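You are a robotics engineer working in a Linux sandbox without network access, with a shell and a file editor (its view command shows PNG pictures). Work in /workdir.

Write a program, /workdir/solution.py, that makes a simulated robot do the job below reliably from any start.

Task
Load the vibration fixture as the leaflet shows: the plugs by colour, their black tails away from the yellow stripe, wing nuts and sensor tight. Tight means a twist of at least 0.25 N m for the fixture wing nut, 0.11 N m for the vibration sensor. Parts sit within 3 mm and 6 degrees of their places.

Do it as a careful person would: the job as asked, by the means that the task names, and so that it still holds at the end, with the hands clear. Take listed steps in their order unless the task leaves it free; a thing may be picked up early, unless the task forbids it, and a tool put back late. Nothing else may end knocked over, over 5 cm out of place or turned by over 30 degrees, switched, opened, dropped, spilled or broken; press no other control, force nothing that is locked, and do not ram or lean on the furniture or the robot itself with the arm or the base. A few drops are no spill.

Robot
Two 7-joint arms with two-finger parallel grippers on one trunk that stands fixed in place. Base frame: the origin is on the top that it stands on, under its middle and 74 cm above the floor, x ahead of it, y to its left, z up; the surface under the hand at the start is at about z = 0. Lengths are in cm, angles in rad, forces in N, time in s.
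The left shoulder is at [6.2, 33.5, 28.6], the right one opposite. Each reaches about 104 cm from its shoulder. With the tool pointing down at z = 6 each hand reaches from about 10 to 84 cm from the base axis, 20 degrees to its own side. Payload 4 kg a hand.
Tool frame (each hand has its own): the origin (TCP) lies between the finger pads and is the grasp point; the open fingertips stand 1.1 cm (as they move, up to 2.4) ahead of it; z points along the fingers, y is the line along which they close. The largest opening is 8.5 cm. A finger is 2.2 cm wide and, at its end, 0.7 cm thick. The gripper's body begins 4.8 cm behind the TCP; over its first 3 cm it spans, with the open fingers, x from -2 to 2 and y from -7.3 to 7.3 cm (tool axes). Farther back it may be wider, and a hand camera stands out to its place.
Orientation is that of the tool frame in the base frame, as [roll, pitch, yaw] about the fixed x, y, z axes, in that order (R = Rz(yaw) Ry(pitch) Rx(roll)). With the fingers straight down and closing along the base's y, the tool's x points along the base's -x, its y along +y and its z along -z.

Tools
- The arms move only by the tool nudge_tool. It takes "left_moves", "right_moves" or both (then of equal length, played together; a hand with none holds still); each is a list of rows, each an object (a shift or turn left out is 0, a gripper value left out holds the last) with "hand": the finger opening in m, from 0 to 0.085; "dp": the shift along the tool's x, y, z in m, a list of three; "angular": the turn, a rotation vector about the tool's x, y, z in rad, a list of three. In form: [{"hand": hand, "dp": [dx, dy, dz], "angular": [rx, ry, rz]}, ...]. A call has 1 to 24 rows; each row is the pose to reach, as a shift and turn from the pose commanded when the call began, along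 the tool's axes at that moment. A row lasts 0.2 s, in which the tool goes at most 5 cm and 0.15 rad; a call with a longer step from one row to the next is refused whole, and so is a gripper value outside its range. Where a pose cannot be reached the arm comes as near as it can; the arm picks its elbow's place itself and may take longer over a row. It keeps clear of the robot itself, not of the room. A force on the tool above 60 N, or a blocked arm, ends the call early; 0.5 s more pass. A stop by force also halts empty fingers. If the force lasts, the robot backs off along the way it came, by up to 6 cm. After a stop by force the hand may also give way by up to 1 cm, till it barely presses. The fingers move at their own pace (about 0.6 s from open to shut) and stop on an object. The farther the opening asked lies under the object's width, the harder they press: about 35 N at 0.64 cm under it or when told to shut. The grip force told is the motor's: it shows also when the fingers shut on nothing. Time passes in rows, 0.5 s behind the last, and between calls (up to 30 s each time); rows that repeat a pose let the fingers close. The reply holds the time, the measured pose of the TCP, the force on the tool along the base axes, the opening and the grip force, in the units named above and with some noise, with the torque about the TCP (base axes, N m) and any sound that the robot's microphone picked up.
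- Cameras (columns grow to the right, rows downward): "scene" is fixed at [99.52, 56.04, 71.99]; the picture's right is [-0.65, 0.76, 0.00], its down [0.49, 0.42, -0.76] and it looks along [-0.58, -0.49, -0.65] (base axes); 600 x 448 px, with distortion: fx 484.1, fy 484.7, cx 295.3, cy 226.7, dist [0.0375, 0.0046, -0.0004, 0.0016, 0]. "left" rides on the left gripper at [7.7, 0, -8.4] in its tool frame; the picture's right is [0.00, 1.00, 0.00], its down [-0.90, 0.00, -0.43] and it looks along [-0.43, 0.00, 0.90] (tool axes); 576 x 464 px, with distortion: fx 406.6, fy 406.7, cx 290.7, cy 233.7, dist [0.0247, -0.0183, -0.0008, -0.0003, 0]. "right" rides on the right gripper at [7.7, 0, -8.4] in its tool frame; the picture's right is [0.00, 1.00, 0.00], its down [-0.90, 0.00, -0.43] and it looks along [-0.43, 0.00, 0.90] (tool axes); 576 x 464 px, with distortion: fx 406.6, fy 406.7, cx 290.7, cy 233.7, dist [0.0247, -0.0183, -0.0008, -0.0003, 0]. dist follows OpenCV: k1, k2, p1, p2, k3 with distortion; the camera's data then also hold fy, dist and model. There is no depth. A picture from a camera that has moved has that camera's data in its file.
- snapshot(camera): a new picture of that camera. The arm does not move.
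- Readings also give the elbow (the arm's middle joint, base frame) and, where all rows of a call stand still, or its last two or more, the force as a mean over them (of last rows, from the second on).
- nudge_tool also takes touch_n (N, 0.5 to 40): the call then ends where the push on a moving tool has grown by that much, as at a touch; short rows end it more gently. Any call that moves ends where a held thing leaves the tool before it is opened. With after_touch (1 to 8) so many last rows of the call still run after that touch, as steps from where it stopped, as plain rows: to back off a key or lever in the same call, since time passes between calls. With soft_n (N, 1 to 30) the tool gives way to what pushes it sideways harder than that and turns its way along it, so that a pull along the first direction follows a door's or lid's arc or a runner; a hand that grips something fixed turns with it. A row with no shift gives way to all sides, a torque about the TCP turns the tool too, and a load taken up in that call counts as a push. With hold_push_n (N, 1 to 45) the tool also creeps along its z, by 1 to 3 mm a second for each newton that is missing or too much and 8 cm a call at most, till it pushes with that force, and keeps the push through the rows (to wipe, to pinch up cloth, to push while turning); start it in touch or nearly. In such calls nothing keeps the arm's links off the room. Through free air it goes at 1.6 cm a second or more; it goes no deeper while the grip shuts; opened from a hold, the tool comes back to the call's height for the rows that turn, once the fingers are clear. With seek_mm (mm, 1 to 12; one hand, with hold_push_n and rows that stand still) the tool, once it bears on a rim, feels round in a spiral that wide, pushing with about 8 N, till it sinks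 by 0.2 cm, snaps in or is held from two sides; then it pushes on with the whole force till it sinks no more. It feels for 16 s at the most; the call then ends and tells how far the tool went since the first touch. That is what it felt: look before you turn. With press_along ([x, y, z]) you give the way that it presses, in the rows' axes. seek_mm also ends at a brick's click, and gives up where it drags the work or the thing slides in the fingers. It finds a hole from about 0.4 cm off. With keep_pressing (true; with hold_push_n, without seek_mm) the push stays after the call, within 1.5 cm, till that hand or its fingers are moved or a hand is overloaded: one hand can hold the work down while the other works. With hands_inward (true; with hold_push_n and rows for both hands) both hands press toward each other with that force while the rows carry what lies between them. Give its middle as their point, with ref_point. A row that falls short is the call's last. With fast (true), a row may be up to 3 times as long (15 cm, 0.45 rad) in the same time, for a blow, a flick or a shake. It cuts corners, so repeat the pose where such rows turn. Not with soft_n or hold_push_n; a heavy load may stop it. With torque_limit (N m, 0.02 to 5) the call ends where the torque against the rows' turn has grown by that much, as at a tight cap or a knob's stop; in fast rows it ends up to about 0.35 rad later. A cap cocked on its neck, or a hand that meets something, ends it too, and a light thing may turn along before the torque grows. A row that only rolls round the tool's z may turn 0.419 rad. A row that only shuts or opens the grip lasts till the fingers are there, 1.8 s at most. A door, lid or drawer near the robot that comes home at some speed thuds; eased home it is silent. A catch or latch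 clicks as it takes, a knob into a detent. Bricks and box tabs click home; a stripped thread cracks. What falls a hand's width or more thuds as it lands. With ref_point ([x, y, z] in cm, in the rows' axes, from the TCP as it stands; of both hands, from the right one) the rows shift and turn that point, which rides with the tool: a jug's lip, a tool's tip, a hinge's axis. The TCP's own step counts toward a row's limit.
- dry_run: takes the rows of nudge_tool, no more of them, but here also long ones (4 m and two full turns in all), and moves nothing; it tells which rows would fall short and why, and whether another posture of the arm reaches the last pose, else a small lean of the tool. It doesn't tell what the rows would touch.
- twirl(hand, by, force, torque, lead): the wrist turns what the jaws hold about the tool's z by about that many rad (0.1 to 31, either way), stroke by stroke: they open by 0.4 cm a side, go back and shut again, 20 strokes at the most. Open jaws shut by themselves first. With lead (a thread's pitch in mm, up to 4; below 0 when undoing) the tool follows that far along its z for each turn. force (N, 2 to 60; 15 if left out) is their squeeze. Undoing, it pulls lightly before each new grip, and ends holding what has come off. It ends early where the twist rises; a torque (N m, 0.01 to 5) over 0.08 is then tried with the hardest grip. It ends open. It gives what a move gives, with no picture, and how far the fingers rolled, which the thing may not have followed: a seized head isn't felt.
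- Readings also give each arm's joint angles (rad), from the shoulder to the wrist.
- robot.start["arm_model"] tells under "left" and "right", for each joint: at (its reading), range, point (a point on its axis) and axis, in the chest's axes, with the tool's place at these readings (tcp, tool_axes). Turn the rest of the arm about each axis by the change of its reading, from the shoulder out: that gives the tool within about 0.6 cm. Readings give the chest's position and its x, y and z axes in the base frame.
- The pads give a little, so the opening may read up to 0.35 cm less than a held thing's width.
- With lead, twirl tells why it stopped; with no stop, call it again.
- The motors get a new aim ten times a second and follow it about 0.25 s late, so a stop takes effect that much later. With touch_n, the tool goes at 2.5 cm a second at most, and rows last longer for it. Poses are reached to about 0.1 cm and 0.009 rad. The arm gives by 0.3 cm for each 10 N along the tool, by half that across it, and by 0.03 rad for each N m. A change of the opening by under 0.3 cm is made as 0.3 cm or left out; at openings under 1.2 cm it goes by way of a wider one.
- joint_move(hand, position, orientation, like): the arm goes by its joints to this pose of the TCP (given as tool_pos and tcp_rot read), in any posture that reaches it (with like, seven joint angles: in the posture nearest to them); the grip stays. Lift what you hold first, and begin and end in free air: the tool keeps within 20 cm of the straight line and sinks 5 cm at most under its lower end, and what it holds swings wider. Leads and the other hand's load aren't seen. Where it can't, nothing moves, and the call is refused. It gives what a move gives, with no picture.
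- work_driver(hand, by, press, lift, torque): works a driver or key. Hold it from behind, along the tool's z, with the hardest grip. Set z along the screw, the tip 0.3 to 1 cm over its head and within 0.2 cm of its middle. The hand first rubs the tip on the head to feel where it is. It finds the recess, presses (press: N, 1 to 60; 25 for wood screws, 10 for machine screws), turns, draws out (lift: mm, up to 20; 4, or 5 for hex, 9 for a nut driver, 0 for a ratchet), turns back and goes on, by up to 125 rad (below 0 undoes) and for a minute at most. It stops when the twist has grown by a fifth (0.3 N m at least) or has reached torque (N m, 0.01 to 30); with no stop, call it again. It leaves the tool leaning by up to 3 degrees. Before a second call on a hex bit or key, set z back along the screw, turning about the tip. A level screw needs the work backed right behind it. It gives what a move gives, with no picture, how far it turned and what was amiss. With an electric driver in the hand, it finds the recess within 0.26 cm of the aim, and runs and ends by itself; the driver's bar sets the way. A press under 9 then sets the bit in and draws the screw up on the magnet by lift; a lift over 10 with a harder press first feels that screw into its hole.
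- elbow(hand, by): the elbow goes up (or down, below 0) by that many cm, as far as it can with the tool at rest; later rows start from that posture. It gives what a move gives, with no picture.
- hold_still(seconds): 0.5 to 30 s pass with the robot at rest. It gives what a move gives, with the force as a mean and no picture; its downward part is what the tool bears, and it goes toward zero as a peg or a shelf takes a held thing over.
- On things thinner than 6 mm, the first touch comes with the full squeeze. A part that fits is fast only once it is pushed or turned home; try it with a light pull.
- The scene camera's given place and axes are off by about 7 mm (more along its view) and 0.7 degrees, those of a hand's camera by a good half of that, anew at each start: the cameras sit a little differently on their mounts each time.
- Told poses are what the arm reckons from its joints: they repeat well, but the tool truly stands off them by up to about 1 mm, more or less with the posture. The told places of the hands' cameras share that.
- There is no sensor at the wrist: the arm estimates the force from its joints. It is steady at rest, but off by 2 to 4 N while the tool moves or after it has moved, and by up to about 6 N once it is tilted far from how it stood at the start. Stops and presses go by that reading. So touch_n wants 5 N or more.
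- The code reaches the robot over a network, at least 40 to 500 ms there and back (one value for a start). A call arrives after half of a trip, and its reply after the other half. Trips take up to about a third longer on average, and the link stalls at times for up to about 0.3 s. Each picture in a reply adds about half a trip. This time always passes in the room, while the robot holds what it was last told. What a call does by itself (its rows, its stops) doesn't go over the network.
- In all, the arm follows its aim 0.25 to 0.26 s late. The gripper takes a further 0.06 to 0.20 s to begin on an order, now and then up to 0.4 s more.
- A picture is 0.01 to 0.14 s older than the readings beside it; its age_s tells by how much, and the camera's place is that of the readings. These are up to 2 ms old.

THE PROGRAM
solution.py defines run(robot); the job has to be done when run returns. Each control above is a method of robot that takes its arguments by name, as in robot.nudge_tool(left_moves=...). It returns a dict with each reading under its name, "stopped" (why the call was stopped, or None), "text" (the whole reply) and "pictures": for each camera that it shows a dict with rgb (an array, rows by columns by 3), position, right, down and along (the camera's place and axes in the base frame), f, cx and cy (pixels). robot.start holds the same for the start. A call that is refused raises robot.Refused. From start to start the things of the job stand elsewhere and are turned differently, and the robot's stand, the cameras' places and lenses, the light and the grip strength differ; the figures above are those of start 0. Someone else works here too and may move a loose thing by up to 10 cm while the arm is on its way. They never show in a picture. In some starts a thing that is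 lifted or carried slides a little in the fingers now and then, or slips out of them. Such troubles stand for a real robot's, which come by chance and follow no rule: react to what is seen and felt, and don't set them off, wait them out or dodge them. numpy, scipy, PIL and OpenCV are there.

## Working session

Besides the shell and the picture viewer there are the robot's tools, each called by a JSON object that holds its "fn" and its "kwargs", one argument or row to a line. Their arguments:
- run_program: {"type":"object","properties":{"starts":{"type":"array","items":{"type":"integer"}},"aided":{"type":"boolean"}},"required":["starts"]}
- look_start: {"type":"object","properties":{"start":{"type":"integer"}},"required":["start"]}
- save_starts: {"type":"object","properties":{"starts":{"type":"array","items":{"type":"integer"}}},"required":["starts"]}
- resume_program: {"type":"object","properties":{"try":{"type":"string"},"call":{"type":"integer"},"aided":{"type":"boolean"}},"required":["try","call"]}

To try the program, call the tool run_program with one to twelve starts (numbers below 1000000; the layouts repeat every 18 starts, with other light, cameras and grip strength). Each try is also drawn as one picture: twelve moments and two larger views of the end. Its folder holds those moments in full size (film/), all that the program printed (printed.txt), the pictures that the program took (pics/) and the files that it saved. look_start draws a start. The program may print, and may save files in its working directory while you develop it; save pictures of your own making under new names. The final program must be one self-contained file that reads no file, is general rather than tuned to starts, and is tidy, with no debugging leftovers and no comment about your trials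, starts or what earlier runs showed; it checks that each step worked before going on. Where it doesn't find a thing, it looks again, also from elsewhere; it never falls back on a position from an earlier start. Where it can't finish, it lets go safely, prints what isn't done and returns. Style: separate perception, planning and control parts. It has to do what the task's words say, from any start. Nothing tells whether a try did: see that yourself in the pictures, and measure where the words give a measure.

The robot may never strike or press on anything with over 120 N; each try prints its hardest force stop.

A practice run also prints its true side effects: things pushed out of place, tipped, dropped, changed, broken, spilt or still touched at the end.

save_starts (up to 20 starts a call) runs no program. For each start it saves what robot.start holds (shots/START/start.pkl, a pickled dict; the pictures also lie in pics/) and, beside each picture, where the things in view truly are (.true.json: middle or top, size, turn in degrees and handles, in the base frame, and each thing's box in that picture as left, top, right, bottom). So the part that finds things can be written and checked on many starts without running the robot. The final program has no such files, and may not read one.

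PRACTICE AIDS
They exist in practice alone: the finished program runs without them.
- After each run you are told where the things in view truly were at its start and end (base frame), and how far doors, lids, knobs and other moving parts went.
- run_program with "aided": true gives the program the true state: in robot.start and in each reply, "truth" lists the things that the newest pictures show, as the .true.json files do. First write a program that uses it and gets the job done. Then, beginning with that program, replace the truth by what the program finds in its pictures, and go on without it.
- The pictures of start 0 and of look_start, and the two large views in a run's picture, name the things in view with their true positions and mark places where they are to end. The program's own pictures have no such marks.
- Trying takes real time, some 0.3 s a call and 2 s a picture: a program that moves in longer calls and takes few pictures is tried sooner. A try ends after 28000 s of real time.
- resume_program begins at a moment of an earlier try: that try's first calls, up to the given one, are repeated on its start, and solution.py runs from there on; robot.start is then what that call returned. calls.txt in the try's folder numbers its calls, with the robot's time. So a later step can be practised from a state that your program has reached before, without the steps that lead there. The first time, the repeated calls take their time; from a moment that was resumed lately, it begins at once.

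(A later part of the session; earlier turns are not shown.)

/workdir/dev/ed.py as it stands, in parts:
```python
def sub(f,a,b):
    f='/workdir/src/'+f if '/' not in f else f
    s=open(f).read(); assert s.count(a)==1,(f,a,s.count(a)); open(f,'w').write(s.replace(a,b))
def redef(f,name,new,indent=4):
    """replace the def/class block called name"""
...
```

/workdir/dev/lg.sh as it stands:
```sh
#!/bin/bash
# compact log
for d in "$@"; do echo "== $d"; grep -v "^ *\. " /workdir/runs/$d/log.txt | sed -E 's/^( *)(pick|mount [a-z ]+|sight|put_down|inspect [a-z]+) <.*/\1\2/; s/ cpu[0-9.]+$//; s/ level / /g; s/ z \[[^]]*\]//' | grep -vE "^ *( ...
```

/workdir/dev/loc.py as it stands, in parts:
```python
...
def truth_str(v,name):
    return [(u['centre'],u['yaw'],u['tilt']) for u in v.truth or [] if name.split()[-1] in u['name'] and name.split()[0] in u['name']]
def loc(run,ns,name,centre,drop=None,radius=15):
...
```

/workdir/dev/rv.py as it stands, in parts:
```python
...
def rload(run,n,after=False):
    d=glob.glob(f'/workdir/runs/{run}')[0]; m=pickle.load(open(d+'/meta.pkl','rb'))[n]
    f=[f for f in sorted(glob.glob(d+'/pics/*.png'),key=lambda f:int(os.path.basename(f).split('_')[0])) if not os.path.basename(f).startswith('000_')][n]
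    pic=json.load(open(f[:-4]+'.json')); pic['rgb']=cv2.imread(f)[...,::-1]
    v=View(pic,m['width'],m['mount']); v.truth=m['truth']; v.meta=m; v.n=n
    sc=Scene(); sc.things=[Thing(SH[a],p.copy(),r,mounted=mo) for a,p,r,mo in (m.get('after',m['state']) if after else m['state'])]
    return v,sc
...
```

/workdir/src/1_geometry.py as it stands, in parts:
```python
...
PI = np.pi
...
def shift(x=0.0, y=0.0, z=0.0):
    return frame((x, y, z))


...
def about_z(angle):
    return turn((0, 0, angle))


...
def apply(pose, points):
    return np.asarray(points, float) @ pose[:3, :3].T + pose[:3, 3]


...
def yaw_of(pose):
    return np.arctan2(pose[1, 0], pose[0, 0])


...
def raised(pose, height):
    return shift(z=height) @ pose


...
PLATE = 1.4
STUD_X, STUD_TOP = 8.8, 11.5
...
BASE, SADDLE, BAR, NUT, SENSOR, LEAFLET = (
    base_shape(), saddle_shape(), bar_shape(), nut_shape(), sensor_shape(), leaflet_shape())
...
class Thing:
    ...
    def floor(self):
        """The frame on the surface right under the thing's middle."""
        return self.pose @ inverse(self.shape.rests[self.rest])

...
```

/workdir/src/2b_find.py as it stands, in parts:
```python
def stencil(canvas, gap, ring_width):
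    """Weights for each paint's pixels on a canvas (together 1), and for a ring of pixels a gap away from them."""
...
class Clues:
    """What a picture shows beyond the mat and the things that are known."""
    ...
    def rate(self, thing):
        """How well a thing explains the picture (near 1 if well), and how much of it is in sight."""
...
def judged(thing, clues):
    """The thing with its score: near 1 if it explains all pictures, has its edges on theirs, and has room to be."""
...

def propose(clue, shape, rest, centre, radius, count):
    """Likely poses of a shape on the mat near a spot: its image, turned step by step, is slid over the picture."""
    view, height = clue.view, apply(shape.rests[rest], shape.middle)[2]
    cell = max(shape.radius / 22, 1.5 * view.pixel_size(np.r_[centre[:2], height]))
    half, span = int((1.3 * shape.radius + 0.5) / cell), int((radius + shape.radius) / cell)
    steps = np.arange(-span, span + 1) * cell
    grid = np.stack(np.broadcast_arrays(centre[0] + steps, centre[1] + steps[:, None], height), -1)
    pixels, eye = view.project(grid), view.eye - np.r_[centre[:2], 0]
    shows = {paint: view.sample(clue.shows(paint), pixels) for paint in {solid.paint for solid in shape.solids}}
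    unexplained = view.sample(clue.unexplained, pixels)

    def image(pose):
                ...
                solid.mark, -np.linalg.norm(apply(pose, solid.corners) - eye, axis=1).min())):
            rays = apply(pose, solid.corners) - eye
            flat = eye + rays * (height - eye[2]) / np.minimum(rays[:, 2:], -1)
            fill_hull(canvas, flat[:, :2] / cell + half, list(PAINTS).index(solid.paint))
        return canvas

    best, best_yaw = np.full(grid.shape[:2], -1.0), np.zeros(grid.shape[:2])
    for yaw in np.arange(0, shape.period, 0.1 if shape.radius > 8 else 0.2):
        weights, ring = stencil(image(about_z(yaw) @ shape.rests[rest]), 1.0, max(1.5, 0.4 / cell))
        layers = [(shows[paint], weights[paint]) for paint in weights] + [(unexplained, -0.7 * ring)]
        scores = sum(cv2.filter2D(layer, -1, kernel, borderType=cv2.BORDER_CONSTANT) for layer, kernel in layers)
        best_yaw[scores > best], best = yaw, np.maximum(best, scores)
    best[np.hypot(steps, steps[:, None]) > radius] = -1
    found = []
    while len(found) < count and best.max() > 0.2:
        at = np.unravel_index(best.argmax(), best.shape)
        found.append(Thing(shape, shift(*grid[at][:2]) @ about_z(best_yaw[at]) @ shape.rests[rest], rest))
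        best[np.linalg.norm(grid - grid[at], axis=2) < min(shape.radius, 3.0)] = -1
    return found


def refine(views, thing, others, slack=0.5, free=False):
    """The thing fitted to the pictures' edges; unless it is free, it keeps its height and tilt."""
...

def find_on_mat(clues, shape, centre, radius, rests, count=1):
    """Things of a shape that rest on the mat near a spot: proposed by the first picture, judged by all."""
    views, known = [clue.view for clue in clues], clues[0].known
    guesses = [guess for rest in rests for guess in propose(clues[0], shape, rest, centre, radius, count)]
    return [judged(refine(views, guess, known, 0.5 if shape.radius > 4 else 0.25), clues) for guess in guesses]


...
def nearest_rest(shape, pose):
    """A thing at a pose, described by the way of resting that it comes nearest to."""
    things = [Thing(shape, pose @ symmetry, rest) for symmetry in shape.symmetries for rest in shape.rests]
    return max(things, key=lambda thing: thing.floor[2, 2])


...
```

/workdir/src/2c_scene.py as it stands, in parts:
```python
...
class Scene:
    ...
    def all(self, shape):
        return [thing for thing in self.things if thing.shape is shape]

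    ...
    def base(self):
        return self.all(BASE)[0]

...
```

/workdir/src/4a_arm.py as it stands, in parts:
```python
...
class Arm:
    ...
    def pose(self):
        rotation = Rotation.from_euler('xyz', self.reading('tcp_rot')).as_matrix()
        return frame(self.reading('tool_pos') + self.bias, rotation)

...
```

View /workdir/pics/m.png

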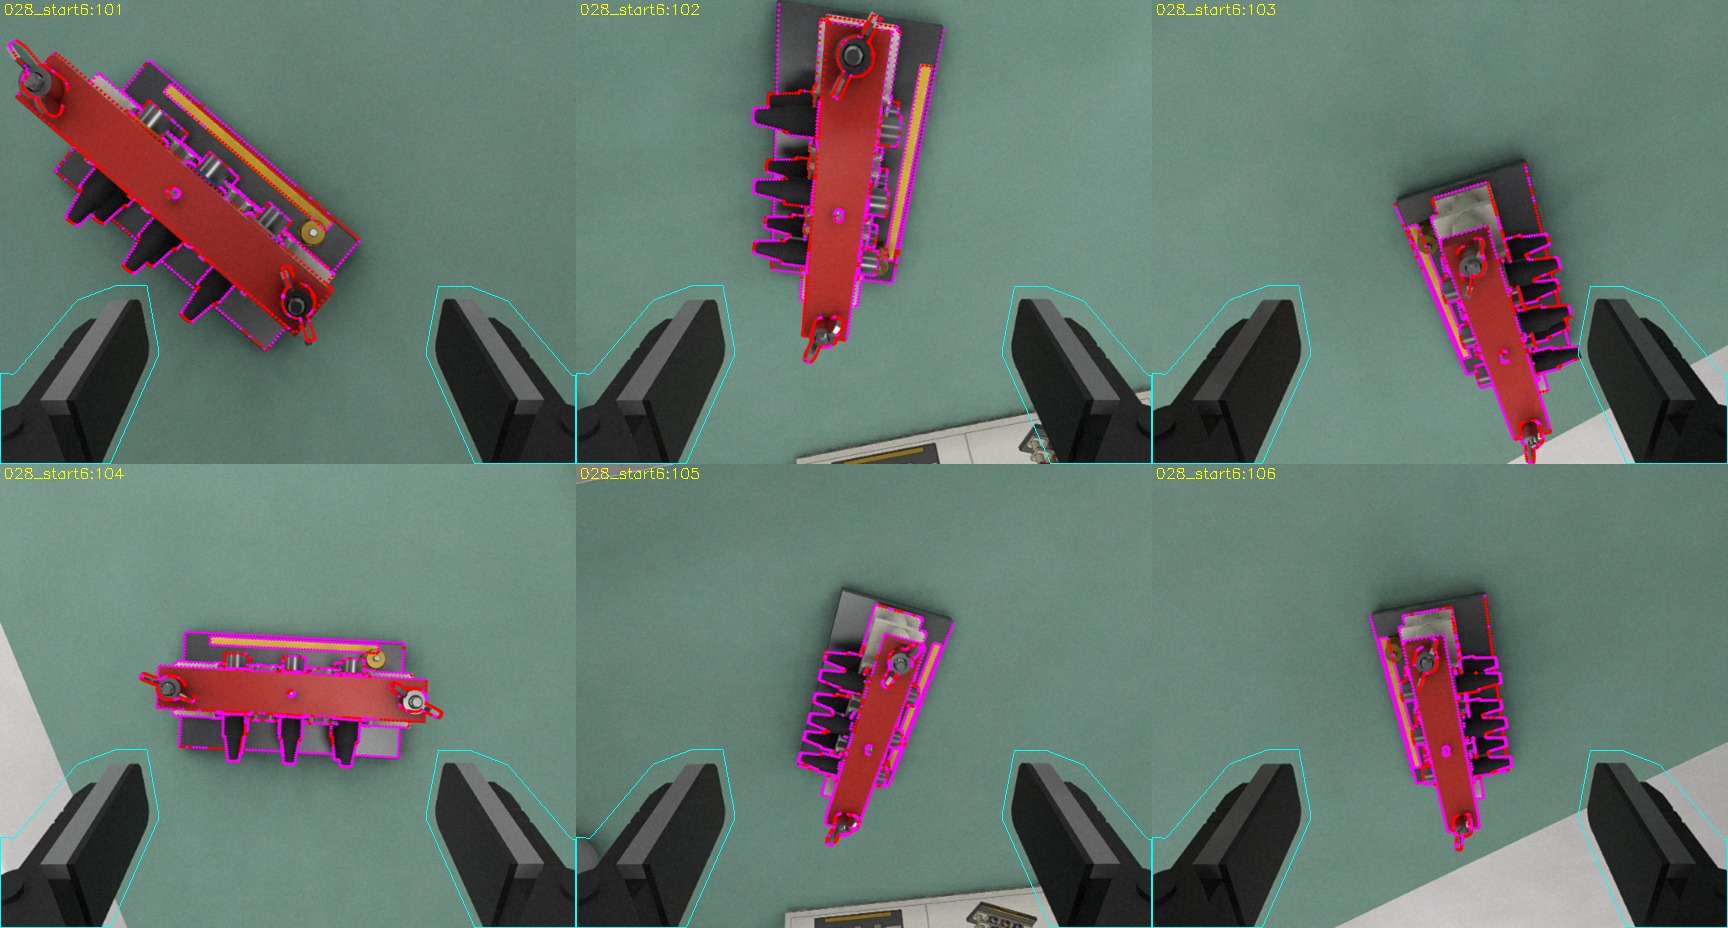

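```bash
cd /workdir && dev/lg.sh 028_start16 | grep -n "" | sed -n '/left wing nut/,$p' | cut -c1-220 | head -40; python dev/rv.py 3 1 028_start16:82 028_start16:83 028_start16:84 028_start16:85 028_start16:86 028_start16:87
```

```text
143:next_transfer [left wing nut,right wing nut] -> [left wing nut,<T left <wing nut [50.96, -10.39, 0.85] yaw -145.0 t0 s0.91/0.75> grip [0.0, 0.0, -0.11] to [57.2, 3.4, 0.4] upright st0.0 c6.1>] 
144:  recognise [v67,v68] <wing nut [51.08, -10.35, 0.85] yaw -145.3 t0 s0.79/0.62> -> True  d[0.04, -0.0, -0.12] r[0.0, -0.3, -0.0] sup0.62 TRUE [51.0, -10.3, 0.9] yaw -55.0 tilt 90
145:next_transfer [left wing nut,right wing nut] -> [left wing nut,<T left <wing nut [51.08, -10.35, 0.85] yaw -145.3 t0 s0.79/0.62> grip [0.0, 0.0, -0.11] to [57.2, 3.4, 0.4] upright st0.0 c5.5>] 
146:put_down
147:  !! Slipped the wing nut slipped out of the fingers
148:search left <wing nut [56.99, 3.07, 4.78] yaw -120.2 t63 s0.79/0.62> [[39.8, 24.37, 9.82]]
149:  relocate [v69,v70,v71] <wing nut rolled left [58.1, 4.02, 0.84] yaw 76.6 t0 s0.83/0.83> [56.99, 3.07, 4.78] [[39.8, 24.37, 9.82]] -> True  d[0.77, -1.42, -2.68] r[-11.0, -134.5, -77.9] sup0.83 TRUE [58.1, 4.1
150:next_transfer [left wing nut,right wing nut] -> [left wing nut,<T left <wing nut rolled left [58.1, 4.02, 0.84] yaw 76.6 t0 s0.83/0.83> grip [0.0, 0.0, 0.11] to [57.2, 3.4, 0.4] upright st0.0 c2.7>] 
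151:  recognise [v72,v73] <wing nut rolled left [58.11, 3.98, 0.84] yaw 77.5 t0 s0.76/0.73> -> True  d[-0.03, 0.01, -0.03] r[0.3, 0.9, 0.0] sup0.73 TRUE [58.1, 4.1, 0.8] yaw -13.0 tilt 90
152:next_transfer [left wing nut,right wing nut] -> [left wing nut,<T left <wing nut rolled left [58.11, 3.98, 0.84] yaw 77.5 t0 s0.76/0.73> grip [0.0, 0.0, 0.11] to [57.2, 3.4, 0.4] upright st0.0 c2.1>] 
153:put_down
154:  !! Slipped the wing nut slipped out of the fingers
155:search left <wing nut rolled left [56.87, 3.88, 4.62] yaw 3.1 t41 s0.76/0.73> [[39.8, 24.37, 9.82]]
156:  relocate [v74,v75,v76] <wing nut rolled right [59.09, 4.27, 0.84] yaw -25.2 t0 s0.85/0.67> [56.87, 3.88, 4.62] [[39.8, 24.37, 9.82]] -> True  d[1.71, -2.84, 3.4] r[-6.7, -31.9, 2.7] sup0.67 TRUE [59.1, 4.3, 0
157:next_transfer [left wing nut,right wing nut] -> [left wing nut,<T left <wing nut rolled right [59.09, 4.27, 0.84] yaw -25.2 t0 s0.85/0.67> grip [0.0, 0.0, -0.11] to [57.2, 3.4, 0.4] upright st0.0 c2.6>] 
158:  recognise [v77,v78] <wing nut rolled right [59.05, 4.3, 0.84] yaw -25.3 t0 s0.77/0.69> -> True  d[0.01, 0.0, -0.05] r[0.1, -0.2, 0.0] sup0.69 TRUE [59.1, 4.3, 0.8] yaw -115.0 tilt 90
159:next_transfer [left wing nut,right wing nut] -> [left wing nut,<T left <wing nut rolled right [59.05, 4.3, 0.84] yaw -25.3 t0 s0.77/0.69> grip [0.0, 0.0, -0.11] to [57.2, 3.4, 0.4] upright st0.0 c2.0>] 
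160:put_down
161:next_transfer [left wing nut,right wing nut] -> [left wing nut,<T left <wing nut upright [57.0, 3.0, 1.01] yaw -30.0 t0 s0.77/0.69> grip [0.0, 0.0, 0.0, 0.0, 1.69] to [39.8, 24.4, 9.8] seat st3.1 c2.4>] 
162:  recognise [v79,v80] <wing nut upright [57.47, 3.1, 1.01] yaw 70.5 t0 s0.54/0.77> -> True  d[0.35, 0.32, 0.0] r[0.0, 0.0, 100.5] sup0.77 TRUE [57.5, 3.2, 1.0] yaw 71.0 tilt 0
163:next_transfer [left wing nut,right wing nut] -> [left wing nut,<T left <wing nut upright [57.47, 3.1, 1.01] yaw 70.5 t0 s0.54/0.77> grip [0.0, 0.0, 0.0, 0.0, 1.69] to [39.8, 24.4, 9.8] seat st3.1 c2.4>] 
164:mount left wing nut
165:    track_held v81 <wing nut upright [39.81, 24.29, 14.35] yaw 49.7 t0 s0.54/0.62> -> True  d[-0.05, -0.01, 0.03] r[-0.0, -0.0, -0.3] sup0.62 TRUE [39.8, 24.4, 14.4] yaw 51.0 tilt 1
166:    track_fixture v81 -> True  d[0.06, 0.08, 0.0] r[0.0, 0.0, -0.4] sup0.89 TRUE [38.3, 15.7, 5.7] yaw -100.0 tilt 0
167:  start_on left [39.92, 24.28, 9.82]
168:    !! Slipped the wing nut slipped out of the fingers
169:  !! Slipped the wing nut slipped out of the fingers
170:search left <wing nut upright [39.92, 24.23, 13.12] yaw 49.6 t0 s0.54/0.62> [[39.92, 24.28, 9.82]]
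171:  relocate [v82,v83,v84] <wing nut upright [39.92, 24.23, 13.12] yaw 49.6 t0 s0.54/0.62> [39.92, 24.23, 13.12] [[39.92, 24.28, 9.82]] -> False  d[-0.0, 0.0, -0.0] r[-0.0, 0.0, -0.0] sup0.62 TRUE [39.9, 24.4, 11
172:  relocate [v85,v86,v87] <wing nut upright [39.92, 24.23, 13.12] yaw 49.6 t0 s0.54/0.62> [38.31, 15.63, 5.75] [[39.92, 24.28, 9.82]] -> False  d[-0.0, 0.0, -0.0] r[-0.0, 0.0, -0.0] sup0.62 TRUE [39.9, 24.4, 11.
173:  relocate [v88,v89,v90] <wing nut upright [39.92, 24.23, 13.12] yaw 49.6 t0 s0.54/0.62> [39.92, 24.23, 13.12] [[39.92, 24.28, 9.82]] -> False  d[-0.0, 0.0, -0.0] r[-0.0, 0.0, -0.0] sup0.62 TRUE [39.9, 24.4, 11
174:  relocate [v91,v92,v93] <wing nut upright [39.92, 24.23, 13.12] yaw 49.6 t0 s0.54/0.62> [38.31, 15.63, 5.75] [[39.92, 24.28, 9.82]] -> False  d[-0.0, 0.0, -0.0] r[-0.0, 0.0, -0.0] sup0.62 TRUE [39.9, 24.4, 11.
175:    take_stock [v94,v95,v96,v97,v98,v99,v100,v101,v102] -> None 
176:next_transfer [left wing nut,right wing nut] -> [left wing nut,<T left <wing nut [45.3, -8.42, 0.85] yaw -91.1 t0 s0.95/0.83> grip [0.0, 0.0, 0.0] to [53.2, -4.6, 0.4] upright st0.0 c2.6>] 
177:  recognise [v103,v104] <wing nut [45.29, -8.24, 0.85] yaw -91.0 t0 s0.76/0.61> -> True  d[-0.01, 0.0, -0.17] r[-0.0, 0.1, 0.0] sup0.61 TRUE [45.3, -8.3, 0.9] yaw -1.0 tilt 90
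178:next_transfer [left wing nut,right wing nut] -> [left wing nut,<T left <wing nut [45.29, -8.24, 0.85] yaw -91.0 t0 s0.76/0.61> grip [0.0, 0.0, 0.0] to [53.2, -4.6, 0.4] upright st0.0 c2.0>] 
179:put_down
180:next_transfer [left wing nut,right wing nut] -> [left wing nut,<T left <wing nut upright [53.0, -5.0, 1.01] yaw -30.0 t0 s0.76/0.61> grip [0.0, 0.0, 0.0, 0.0, 1.69] to [39.9, 24.3, 9.8] seat st3.1 c2.4>] 
181:  recognise [v105,v106] <wing nut upright [53.19, -4.64, 1.01] yaw 148.7 t0 s0.66/0.83> -> True  d[-0.01, 0.41, 0.0] r[0.0, 0.0, 178.7] sup0.83 TRUE [53.2, -4.6, 1.0] yaw -31.0 tilt 0
182:next_transfer [left wing nut,right wing nut] -> [left wing nut,<T left <wing nut upright [53.19, -4.64, 1.01] yaw 148.7 t0 s0.66/0.83> grip [0.0, 3.14, 0.0, 0.0, 1.69] to [39.9, 24.3, 9.8] seat st3.1 c1.9>] 
```

View /workdir/pics/m.png

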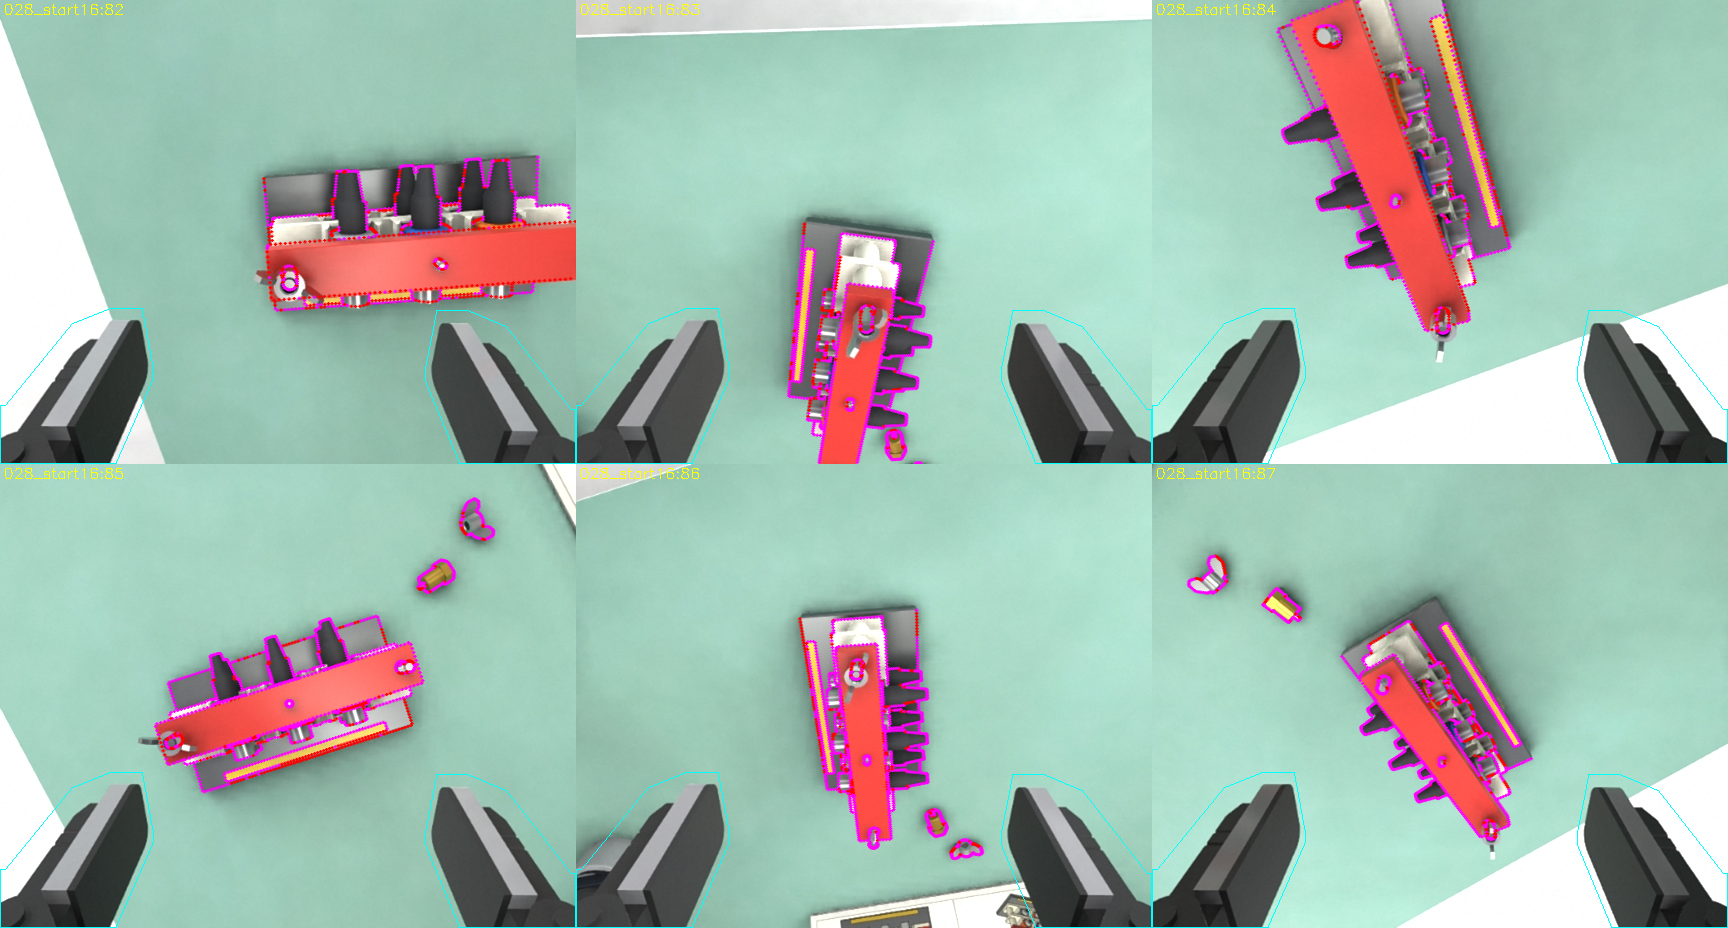

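```bash
cd /workdir && cp -r src src_v4 && cat src/2a_view.py && cat dev/pv.py
```

```text
# ======================================================================================
# Perception
# ======================================================================================

# Each paint's range of log(red / green), log(blue / green) and log brightness, all relative to the mat.
PAINTS = {
    'mat': ((-0.04, 0.04), (-0.04, 0.04), (-0.8, 0.4)),
    'dark': ((0.14, 0.40), (0.02, 0.22), (-3.0, -0.3)),
    'plate': ((0.14, 0.32), (0.05, 0.20), (-1.5, 0.35)),
    'white': ((0.18, 0.36), (-0.10, 0.06), (-0.5, 1.0)),
    'grey': ((0.16, 0.28), (0.07, 0.17), (-0.5, 0.4)),
    'metal': ((0.11, 0.36), (-0.02, 0.22), (-3.0, 1.0)),
    'yellow': ((0.22, 0.50), (-1.30, -0.40), (-0.2, 0.5)),
    'brass': ((0.15, 0.56), (-1.10, -0.20), (-1.3, 0.5)),
    'orange': ((0.60, 1.10), (-1.10, -0.35), (-1.0, 0.4)),
    'red': ((0.70, 1.70), (-0.20, 0.20), (-1.2, 0.3)),
    'blue': ((-0.55, 0.00), (0.35, 1.00), (-1.2, 0.3)),
    'hole': ((-9.0, 9.0), (-9.0, 9.0), (-3.0, -0.3)),
}
PAINT_SOFTNESS = (0.07, 0.07, 0.25)
FAR = 1000.0


def fill_hull(canvas, pixels, value):
    cv2.fillConvexPoly(canvas, cv2.convexHull(np.round(16 * pixels).astype(np.int32)), value, shift=4)


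def finger_shape(opening):
    """The two fingers and their links, as the hand camera sees them."""
    tip, half = fingertip(opening), opening / 2
    finger = [(0, 0), (0.6, 0), (1.35, -0.7), (1.45, -3.75), (0, -3.75)]
    link = [(0.3, -3.7), (1.5, -3.6), (2.5, -4.0), (3.6, -7.0), (0.3, -7.0)]
    return Shape('fingers', [Solid(*[[(x, side * (half + y), tip + z) for y, z in outline] for x in (-width, width)], 'dark')
                             for side in (-1, 1) for outline, width in ((finger, 1.1), (link, 1.4))])


@lru_cache(maxsize=None)
def pixel_rays(size, focal, centre, lens):
    """The direction in which each pixel looks, in the camera's axes and with a z of 1."""
    pixels = np.dstack(np.indices(size)[::-1]).reshape(-1, 1, 2)
    flat = cv2.undistortPoints((pixels - np.array(centre)) / focal, np.eye(3), np.array(lens)).reshape(*size, 2)
    return np.dstack([flat, np.ones(size)]).astype(np.float32)


class View:
    """A picture of a hand camera, with the tool pose and finger opening at which it was taken."""

    def __init__(self, picture, opening, mount):
        self.rgb = picture['rgb'].astype(np.float32)
        self.size = self.rgb.shape[:2]
        self.focal = np.array([picture['f'], picture.get('fy', picture['f'])])
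        self.centre = np.array([picture['cx'], picture['cy']])
        self.lens = np.r_[picture.get('dist', []), np.zeros(5)][:5]
        axes = np.c_[picture['right'], picture['down'], picture['along']]
        self.told = frame(picture['position'], Rotation.from_matrix(axes).as_matrix())
        self.tool, self.opening, self.likeness = self.told @ inverse(CAMERA_ON_TOOL), opening, {}
        self.remount(mount)

    def remount(self, mount):
        """Corrects the camera's told place by how it truly sits on the hand."""
        self.camera = self.told @ mount
        self.eye, self.from_world = place_of(self.camera), inverse(self.camera)
        fingers = np.zeros(self.size, np.uint8)
        for solid in finger_shape(self.opening).solids:
            fill_hull(fingers, self.project(apply(self.tool, solid.corners)), 1)
        self.usable = cv2.dilate(fingers, np.ones((3, 3)), iterations=22 if np.allclose(mount, np.eye(4)) else 5) == 0

    def project(self, points):
        """Pixels of points in the base frame."""
        local = apply(self.from_world, points)
        x, y = np.moveaxis(np.clip(local[..., :2] / np.maximum(local[..., 2:], 0.5), -2, 2), -1, 0)
        k1, k2, p1, p2, k3 = self.lens
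        r = np.minimum(x * x + y * y, 1.2)
        scale = 1 + r * (k1 + r * (k2 + r * k3))
        bent = [x * scale + 2 * p1 * x * y + p2 * (r + 2 * x * x), y * scale + p1 * (r + 2 * y * y) + 2 * p2 * x * y]
        return np.stack(bent, -1) * self.focal + self.centre

    def sample(self, image, pixels):
        """Values of an image at pixels; zero outside the picture."""
        flat = np.asarray(pixels, np.float32).reshape(-1, pixels.shape[-2], 2)
        values = cv2.remap(np.asarray(image, np.float32), flat, None, cv2.INTER_LINEAR)
        return values.reshape(pixels.shape[:-1] + image.shape[2:])

    def pixel_size(self, point):
        return np.linalg.norm(point - self.eye, axis=-1) / self.focal[0]

    def render(self, things):
        """The depth of the nearest thing at each pixel, and its paint's number in PAINTS; 0 where there is none."""
        rays = pixel_rays(self.size, *map(tuple, (self.focal, self.centre, self.lens)))
        depth, paints = np.full(self.size, FAR, np.float32), np.zeros(self.size, np.uint8)
        for thing in things:
            local = self.from_world @ thing.pose
            for solid in thing.shape.solids:
                pixels = self.project(apply(thing.pose, solid.corners))
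                (left, top), (right, bottom) = np.maximum([pixels.min(0), pixels.max(0) + 1], 0).astype(int)
                window, normals = np.s_[top:bottom, left:right], solid.normals @ local[:3, :3].T
                entry = first_crossings(rays[window] @ normals.T, solid.offsets + normals @ place_of(local), [0])[..., 0]
                nearer = (entry > 0) & (entry < depth[window])
                depth[window][nearer], paints[window][nearer] = entry[nearer], list(PAINTS).index(solid.paint)
        return depth, paints

    @cached_property
    def tints(self):
        logs = np.log(cv2.GaussianBlur(self.rgb, (0, 0), 0.7) + 8)
        red, green, blue = np.moveaxis(logs, -1, 0)
        mat = (green - red > 0.11) & (green - red < 0.4) & (green - blue > 0.02) & (green - blue < 0.25) & (green > 4)
        red, green, blue = np.moveaxis(logs - np.median(logs[mat] if mat.sum() > 500 else [[4.8, 5.04, 4.93]], 0), -1, 0)
        return red - green, blue - green, (red + green + blue) / 3

    @cached_property
    def sharpness(self):
        """How sharply the brightness changes at each pixel, from 0 to 1."""
        return np.clip((cv2.morphologyEx(self.tints[2], cv2.MORPH_GRADIENT, np.ones((3, 3))) - 0.12) / 0.1, 0, 1)

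    def like(self, paint):
        """How well each pixel fits a paint, from 0 to 1."""
        if paint not in self.likeness:
            off = [np.maximum(low - tint, tint - high) / softness
                   for tint, (low, high), softness in zip(self.tints, PAINTS[paint], PAINT_SOFTNESS)]
            self.likeness[paint] = np.clip(1 - np.maximum.reduce(off), 0, 1)
        return self.likeness[paint]


def first_crossings(slopes, gaps, firsts):
    """Where rays enter convex bodies (inf: missed), from their slopes and gaps to the bodies' face planes."""
    crossing = gaps / np.where(abs(slopes) < 1e-9, 1e-9, slopes)
    enter = np.maximum.reduceat(np.where(slopes < 0, crossing, 0), firsts, axis=-1)
    leave = np.minimum.reduceat(np.where(slopes >= 0, crossing, np.inf), firsts, axis=-1)
    return np.where(enter < leave, enter, np.inf)


def ray_entries(shape, pose, eye, points):
    """Where the rays from the eye through the points enter each body; 1 is at the point."""
    normals, offsets, firsts = shape.planes
    back = inverse(pose)
    eye = apply(back, eye)
    return first_crossings((apply(back, points) - eye) @ normals.T, offsets - normals @ eye, firsts)


def outline(view, thing, others):
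    """Points (in the thing's frame) on its visible borders, with their outward directions and paints."""
    points, tangents, one, two, numbers = thing.shape.edge_points
    rays = apply(inverse(thing.pose), view.eye) - points
    keep = ((one * rays).sum(1) > 0) != ((two * rays).sum(1) > 0)
    outward = unit(np.cross(tangents[keep], rays[keep]) + 1e-9)
    outward *= np.sign((outward * (one + two)[keep]).sum(1, keepdims=True))
    points, paints = points[keep], np.array([solid.paint for solid in thing.shape.solids])[numbers[keep]]
    places = apply(thing.pose, points)
    beside = apply(thing.pose, points + outward * 2.5 * view.pixel_size(places)[:, None])
    on_edge = apply(thing.pose, points + outward * 0.005)
    keep = view.sample(view.usable, view.project(places)[None])[0] > 0.99
    sight = unit(thing.middle - view.eye)
    for other in [thing] + [other for other in others if other is not thing]:
        if np.linalg.norm(np.cross(other.middle - view.eye, sight)) < other.shape.radius + 1.5 * thing.shape.radius:
            same = paints[:, None] == np.array([solid.paint for solid in other.shape.solids if not solid.mark])
            next_to = ray_entries(other.shape, other.pose, view.eye, beside)
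            keep &= ~((ray_entries(other.shape, other.pose, view.eye, on_edge) < 0.995) | (next_to < 0.985)
                      | (same & np.isfinite(next_to))).any(1)
    return points[keep], outward[keep], paints[keep]


def match_edges(view, thing, others, reach):
    """Finds the picture's edge across each border point; gives points, normals, edge positions, weights."""
    points, outward, paints = outline(view, thing, others)
    if not len(points):
        return points, np.zeros((0, 2)), np.zeros(0), np.zeros(0)
    pixels = view.project(apply(thing.pose, points))
    normals = unit(view.project(apply(thing.pose, points + 0.02 * outward)) - pixels)
    steps = np.arange(-reach - 3, reach + 3.1, 0.5)
    lines = pixels[:, None] + steps[:, None] * normals[:, None]
    along = (normals[:, ::-1] * (1, -1))[:, None]
    colours = sum(view.sample(view.rgb, lines + k * along) for k in (-1, 0, 1)) / 3
    strength = np.linalg.norm(colours[:, 7:-3] + colours[:, 6:-4] - colours[:, 4:-6] - colours[:, 3:-7], axis=2)
    strength *= view.sample(view.usable, lines[:, 5:-5]) > 0.99
    likeness = np.zeros(lines.shape[:2])
    for paint in set(paints):
        likeness[paints == paint] = view.sample(view.like(paint), lines[paints == paint])
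    before, middle, after = strength[:, :-2], strength[:, 1:-1], strength[:, 2:]
    fitting = 0.15 + likeness[:, 2:-10] * (1 - 0.8 * likeness[:, 10:-2])
    merit = np.sqrt(middle) * fitting * ((middle >= before) & (middle > after)) * np.exp(-0.7 * (steps[6:-6] / reach) ** 2)
    best = np.arange(len(points)), merit.argmax(1)
    curve = np.minimum(before[best] - 2 * middle[best] + after[best], -1e-6)
    offsets = steps[6:-6][best[1]] + 0.25 * np.clip((before[best] - after[best]) / curve, -1, 1)
    weights = np.clip((middle[best] - 8) / 30, 0, 1) * np.minimum(fitting[best] + 0.2, 1) * (merit[best] > 0)
    return points, normals, (pixels * normals).sum(1) + offsets, weights


def fit_edges(arrange, spread, reaches, others=()):
    """Fits parameters so that model borders lie on picture edges.

    arrange(parameters) lists (view, thing) pairs; spread is how far each parameter may be from zero.
    Returns the parameters and the support: the share of border points that found their edge,
    in that direction of the picture where the share is least.
    """
    spread = np.array(spread, float)
    values, support = np.zeros(len(spread)), 0.0
    for reach in reaches:
        matches = [match_edges(view, thing, others, reach) for view, thing in arrange(values)]
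        weights = np.concatenate([match[3] for match in matches])
        if len(weights) < 8:
            return values, 0.0

        def misses(parameters):
            return np.concatenate([(view.project(apply(thing.pose, points)) * normals).sum(1) - edges
                                   for (view, thing), (points, normals, edges, _) in zip(arrange(parameters), matches)])

        start, start_miss = values, misses(values)
        slopes = np.array([misses(values + step) - start_miss for step in 1e-4 * np.eye(len(values))]).T / 1e-4
        miss = start_miss
        for scale in (reach / 2, reach / 3, reach / 4, reach / 4):
            weighted = slopes.T * weights / (1 + (miss / scale) ** 2) / (4 * scale) ** 2
            values = start - np.linalg.solve(weighted @ slopes + np.diag(spread ** -2.0),
                                             weighted @ start_miss + start / spread ** 2)
            miss = start_miss + slopes @ (values - start)
        headings = np.arange(12) * PI / 12
        bearing = (np.vstack([match[1] for match in matches]) @ [np.cos(headings), np.sin(headings)]) ** 2
        allowed = np.concatenate([np.maximum(0.045 / view.pixel_size(apply(thing.pose, match[0])), 1.0)
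                                  for (view, thing), match in zip(arrange(values), matches)])
        support = (((abs(miss) < allowed) & (weights > 0.1)) @ bearing / (bearing.sum(0) + 1e-6)).min()
    return values, support


import sys,glob,pickle,time,os
os.environ['OMP_NUM_THREADS']='1'; os.environ['OPENBLAS_NUM_THREADS']='1'
for f in sorted(glob.glob('/workdir/src/*.py')): exec(compile(open(f).read(),f,'exec'))
np.set_printoptions(precision=3,suppress=True,linewidth=200)
def load(f,mount=np.eye(4)):
    d=pickle.load(open(f,'rb')); v=View(d['pic'],d['width'],mount); v.truth=d.get('truth'); v.name=f; return v
def true_thing(t):
    n=t['name']; P=shift(t['centre'][0],t['centre'][1],0)@about_z(np.radians(t['yaw']))
    if n=='fixture base': return Thing(BASE,P)
    if n=='plug saddle': return Thing(SADDLE,P)
    if n=='clamp bar': return Thing(BAR,P)
    if 'field plug' in n: s=PLUGS[n.split()[0]]; return Thing(s,P@about_z(PI/2)@s.rests['level'])
    if n=='fixture wing nut':
        r='level' if t['tilt']>45 else 'upright'; return Thing(NUT,P@NUT.rests[r],r)
    if n=='vibration sensor': return Thing(SENSOR,P@about_z(PI/2)@SENSOR.rests['level'])
    if n=='leaflet': return Thing(LEAFLET,P@shift(y=-9.65))
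def true_things(T): return [x for x in map(true_thing,T) if x]
def overlay(v,things,others=(),sc=2,box=None,edges=True):
    im=cv2.resize(np.clip(v.rgb[...,::-1],0,255).astype(np.uint8),None,fx=sc,fy=sc,interpolation=cv2.INTER_CUBIC)
    cs,_=cv2.findContours(cv2.resize((~v.usable).astype(np.uint8),None,fx=sc,fy=sc),cv2.RETR_LIST,cv2.CHAIN_APPROX_NONE); cv2.drawContours(im,cs,-1,(255,255,0),1)
    for t in things:
        p,n,e,w=match_edges(v,t,others,2.5)
        if not len(p): continue
        u=v.project(apply(t.pose,p)); m=e-(u*n).sum(1)
        for a,k,ww in zip((u+.5)*sc-.5,m,w): cv2.circle(im,tuple(np.round(a*16).astype(int).tolist()),16,(255,0,255) if abs(k)<1 and ww>.1 else (0,0,255),-1,cv2.LINE_AA,4)
    if box is not None:
        c=(v.project(box[0][None])[0]*sc).astype(int); r=box[1]; im=cv2.copyMakeBorder(im,r,r,r,r,0); c=np.clip(c,0,[im.shape[1]-2*r,im.shape[0]-2*r]); im=im[c[1]:c[1]+2*r,c[0]:c[0]+2*r]
    return im
def sheet(ims,nc,out='/workdir/pics/m.png'):
    H=max(i.shape[0] for i in ims);W=max(i.shape[1] for i in ims); a=[cv2.copyMakeBorder(i,0,H-i.shape[0],0,W-i.shape[1],0) for i in ims]
    while len(a)%nc: a.append(a[0]*0)
    cv2.imwrite(out,np.vstack([np.hstack(a[i:i+nc]) for i in range(0,len(a),nc)]))
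def motion(x): return frame(x[:3])@turn(x[3:6])
```

```bash
cd /workdir && python - <<'E'
exec(open('dev/ed.py').read())
sub('2b_find.py','''def propose(clue, shape, rest, centre, radius, count):
    """Likely poses of a shape on the mat near a spot: its image, turned step by step, is slid over the picture."""
    view, height = clue.view, apply(shape.rests[rest], shape.middle)[2]
''','''def propose(clue, shape, rest, centre, radius, count, level):
    """Likely poses of a shape that rests near a spot: its image, turned step by step, is slid over the picture."""
    view, resting = clue.view, raised(shape.rests[rest], level)
    height = apply(resting, shape.middle)[2]
''')
sub('2b_find.py','stencil(image(about_z(yaw) @ shape.rests[rest]), 1.0','stencil(image(about_z(yaw) @ resting), 1.0')
sub('2b_find.py','about_z(best_yaw[at]) @ shape.rests[rest], rest))','about_z(best_yaw[at]) @ resting, rest))')
redef('2b_find.py','find_on_mat','''
def find_resting(clues, shape, centre, radius, rests, count=1, level=0.0):
    """Things of a shape that rest on a level near a spot: proposed by the first picture, judged by all."""
    views, known = [clue.view for clue in clues], clues[0].known
    guesses = [guess for rest in rests for guess in propose(clues[0], shape, rest, centre, radius, count, level)]
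    return [judged(refine(views, guess, known, 0.5 if shape.radius > 4 else 0.25), clues) for guess in guesses]
''',0)
import re
for f in ('src/2c_scene.py','dev/loc.py'):
    s=open(f).read().replace('find_on_mat','find_resting'); open(f,'w').write(s)
E
grep -rn "find_on_mat" dev/*.py src/*.py | cut -c1-80
cat > dev/rel.py <<'E'
exec(open('/workdir/dev/loc.py').read())
def S_(t): return f'{t.rest} {np.round(t.middle,2)} yaw {np.degrees(yaw_of(t.floor)):.0f} tilt {np.degrees(np.arccos(min(1,t.floor[2,2]))):.0f} fz {t.floor[2,3]:.2f} s {t.score:.2f} sup {t.support:.2f}'
def prep(run,ns):
    L=[rload(run,n) for n in ns]; V=[l[0] for l in L]; sc=L[-1][1]
    return V,sc,[Clues(v,sc.things) for v in V]
E
python - <<'E'
exec(open('/workdir/dev/rel.py').read())
for ns in ([101,102,103],[104,105,106],[107,108,109],[110,111,112]):
    V,sc,C=prep('028_start6',ns); print(ns)
    F=find_resting(C,SENSOR,sc.base.middle,12,SENSOR.rests,2,PLATE)
    for t in sorted(F,key=lambda t:-t.score)[:3]: print('  ',S_(t),[np.round(c.rate(t),2) for c in C])
for ns in ([82,83,84],[85,86,87],[88,89,90],[91,92,93]):
    V,sc,C=prep('028_start16',ns); print(ns,truth_str(V[-1],'wing nut'))
    F=[judged(refine(V,nearest_rest(NUT,sc.base.pose@shift(-STUD_X,0,9.82+0.8)@about_z(k*PI/6)),sc.things,0.25),C) for k in range(6)]
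    for t in sorted(F,key=lambda t:-t.score)[:3]: print('  ',S_(t),[np.round(c.rate(t),2) for c in C])
E
```

```text
[101, 102, 103]
   upright [45.52  9.18  2.96] yaw 93 tilt 0 fz 1.40 s 0.62 sup 0.65 [array([0.8, 1. ], dtype=float32), array([0.49, 0.6 ], dtype=float32), array([0.67, 0.88], dtype=float32)]
   level [45.37  9.21  2.32] yaw 153 tilt 0 fz 1.40 s 0.46 sup 0.45 [array([0.54, 0.87], dtype=float32), array([0.42, 0.51], dtype=float32), array([0.61, 0.66], dtype=float32)]
   level [52.23 20.91  2.32] yaw 91 tilt 0 fz 1.40 s 0.16 sup 0.19 [array([0.23, 1.  ], dtype=float32), array([0.21, 1.  ], dtype=float32), array([0.17, 0.92], dtype=float32)]
[104, 105, 106]
   upright [45.55  9.15  2.96] yaw 102 tilt 0 fz 1.40 s 0.62 sup 0.68 [array([0.73, 0.92], dtype=float32), array([0.32, 0.25], dtype=float32), array([0.72, 0.9 ], dtype=float32)]
   level [45.43  8.9   2.32] yaw -133 tilt 0 fz 1.40 s 0.50 sup 0.50 [array([0.55, 0.9 ], dtype=float32), array([0.44, 0.37], dtype=float32), array([0.65, 0.93], dtype=float32)]
   level [50.52 17.28  2.32] yaw -148 tilt 0 fz 1.40 s 0.17 sup 0.19 [array([0.25, 1.  ], dtype=float32), array([0.18, 0.7 ], dtype=float32), array([0.21, 0.93], dtype=float32)]
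[107, 108, 109]
   upright [45.54  9.26  2.96] yaw 143 tilt 0 fz 1.40 s 0.60 sup 0.62 [array([0.78, 1.  ], dtype=float32), array([-0.06,  0.  ], dtype=float32), array([0.55, 1.  ], dtype=float32)]
   level [45.51  9.19  2.32] yaw 166 tilt 0 fz 1.40 s 0.40 sup 0.43 [array([0.56, 0.94], dtype=float32), array([-0.06,  0.  ], dtype=float32), array([0.38, 1.  ], dtype=float32)]
   level [52.27 20.9   2.32] yaw 91 tilt 0 fz 1.40 s 0.16 sup 0.18 [array([0.22, 1.  ], dtype=float32), array([-0.02,  0.  ], dtype=float32), array([0.17, 1.  ], dtype=float32)]
[110, 111, 112]
   upright [45.55  9.32  2.96] yaw -75 tilt 0 fz 1.40 s 0.76 sup 0.83 [array([0.82, 0.9 ], dtype=float32), array([-0.04,  0.  ], dtype=float32), array([0.77, 1.  ], dtype=float32)]
   level [45.77  9.1   2.32] yaw -170 tilt 0 fz 1.40 s 0.40 sup 0.41 [array([0.54, 0.99], dtype=float32), array([-0.,  0.], dtype=float32), array([0.4, 1. ], dtype=float32)]
   level [48.73 13.79  2.32] yaw 91 tilt 0 fz 1.40 s 0.19 sup 0.17 [array([0.26, 1.  ], dtype=float32), array([-0.  ,  0.01], dtype=float32), array([0.21, 1.  ], dtype=float32)]
[82, 83, 84] [([39.9, 24.4, 11.6], 53.0, 0), ([45.3, -8.3, 0.9], -1.0, 90)]
   upright [39.91 24.32 11.63] yaw 54 tilt 0 fz 10.62 s 0.47 sup 0.92 [array([0.39, 1.  ], dtype=float32), array([0.51, 1.  ], dtype=float32), array([0.56, 1.  ], dtype=float32)]
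   upright [39.9  24.3  11.63] yaw -101 tilt 0 fz 10.62 s 0.24 sup 0.42 [array([0.27, 1.  ], dtype=float32), array([0.26, 1.  ], dtype=float32), array([0.34, 1.  ], dtype=float32)]
   upright [39.89 24.31 11.63] yaw -12 tilt 0 fz 10.62 s 0.23 sup 0.32 [array([0.35, 1.  ], dtype=float32), array([0.24, 1.  ], dtype=float32), array([0.28, 1.  ], dtype=float32)]
[85, 86, 87] [([39.9, 24.4, 11.6], 53.0, 0), ([45.3, -8.3, 0.9], -1.0, 90)]
   upright [39.92 24.27 11.63] yaw 53 tilt 0 fz 10.62 s 0.46 sup 0.81 [array([0.51, 1.  ], dtype=float32), array([0.45, 1.  ], dtype=float32), array([0.51, 1.  ], dtype=float32)]
   upright [39.91 24.25 11.63] yaw -105 tilt 0 fz 10.62 s 0.25 sup 0.50 [array([0.27, 1.  ], dtype=float32), array([0.3, 1. ], dtype=float32), array([0.31, 1.  ], dtype=float32)]
   upright [39.91 24.26 11.63] yaw 21 tilt 0 fz 10.62 s 0.22 sup 0.42 [array([0.28, 1.  ], dtype=float32), array([0.26, 1.  ], dtype=float32), array([0.27, 1.  ], dtype=float32)]
[88, 89, 90] [([39.9, 24.4, 11.6], 53.0, 0), ([45.3, -8.3, 0.9], -1.0, 90)]
   upright [39.83 24.37 11.63] yaw 53 tilt 0 fz 10.62 s 0.52 sup 0.91 [array([0.65, 1.  ], dtype=float32), array([0.56, 1.  ], dtype=float32), array([0.45, 1.  ], dtype=float32)]
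   upright [39.84 24.37 11.63] yaw -111 tilt 0 fz 10.62 s 0.32 sup 0.45 [array([0.39, 1.  ], dtype=float32), array([0.44, 1.  ], dtype=float32), array([0.33, 1.  ], dtype=float32)]
   upright [39.83 24.37 11.63] yaw 22 tilt 0 fz 10.62 s 0.31 sup 0.43 [array([0.46, 1.  ], dtype=float32), array([0.38, 1.  ], dtype=float32), array([0.31, 1.  ], dtype=float32)]
[91, 92, 93] [([39.9, 24.4, 11.6], 53.0, 0), ([45.3, -8.3, 0.9], -1.0, 90)]
   upright [39.82 24.37 11.63] yaw 54 tilt 0 fz 10.62 s 0.40 sup 0.83 [array([0.54, 1.  ], dtype=float32), array([0.41, 1.  ], dtype=float32), array([0.36, 1.  ], dtype=float32)]
   upright [39.82 24.37 11.63] yaw -104 tilt 0 fz 10.62 s 0.22 sup 0.42 [array([0.29, 1.  ], dtype=float32), array([0.28, 1.  ], dtype=float32), array([0.25, 1.  ], dtype=float32)]
   upright [39.82 24.37 11.63] yaw -68 tilt 0 fz 10.62 s 0.22 sup 0.38 [array([0.3, 1. ], dtype=float32), array([0.25, 1.  ], dtype=float32), array([0.31, 1.  ], dtype=float32)]
```

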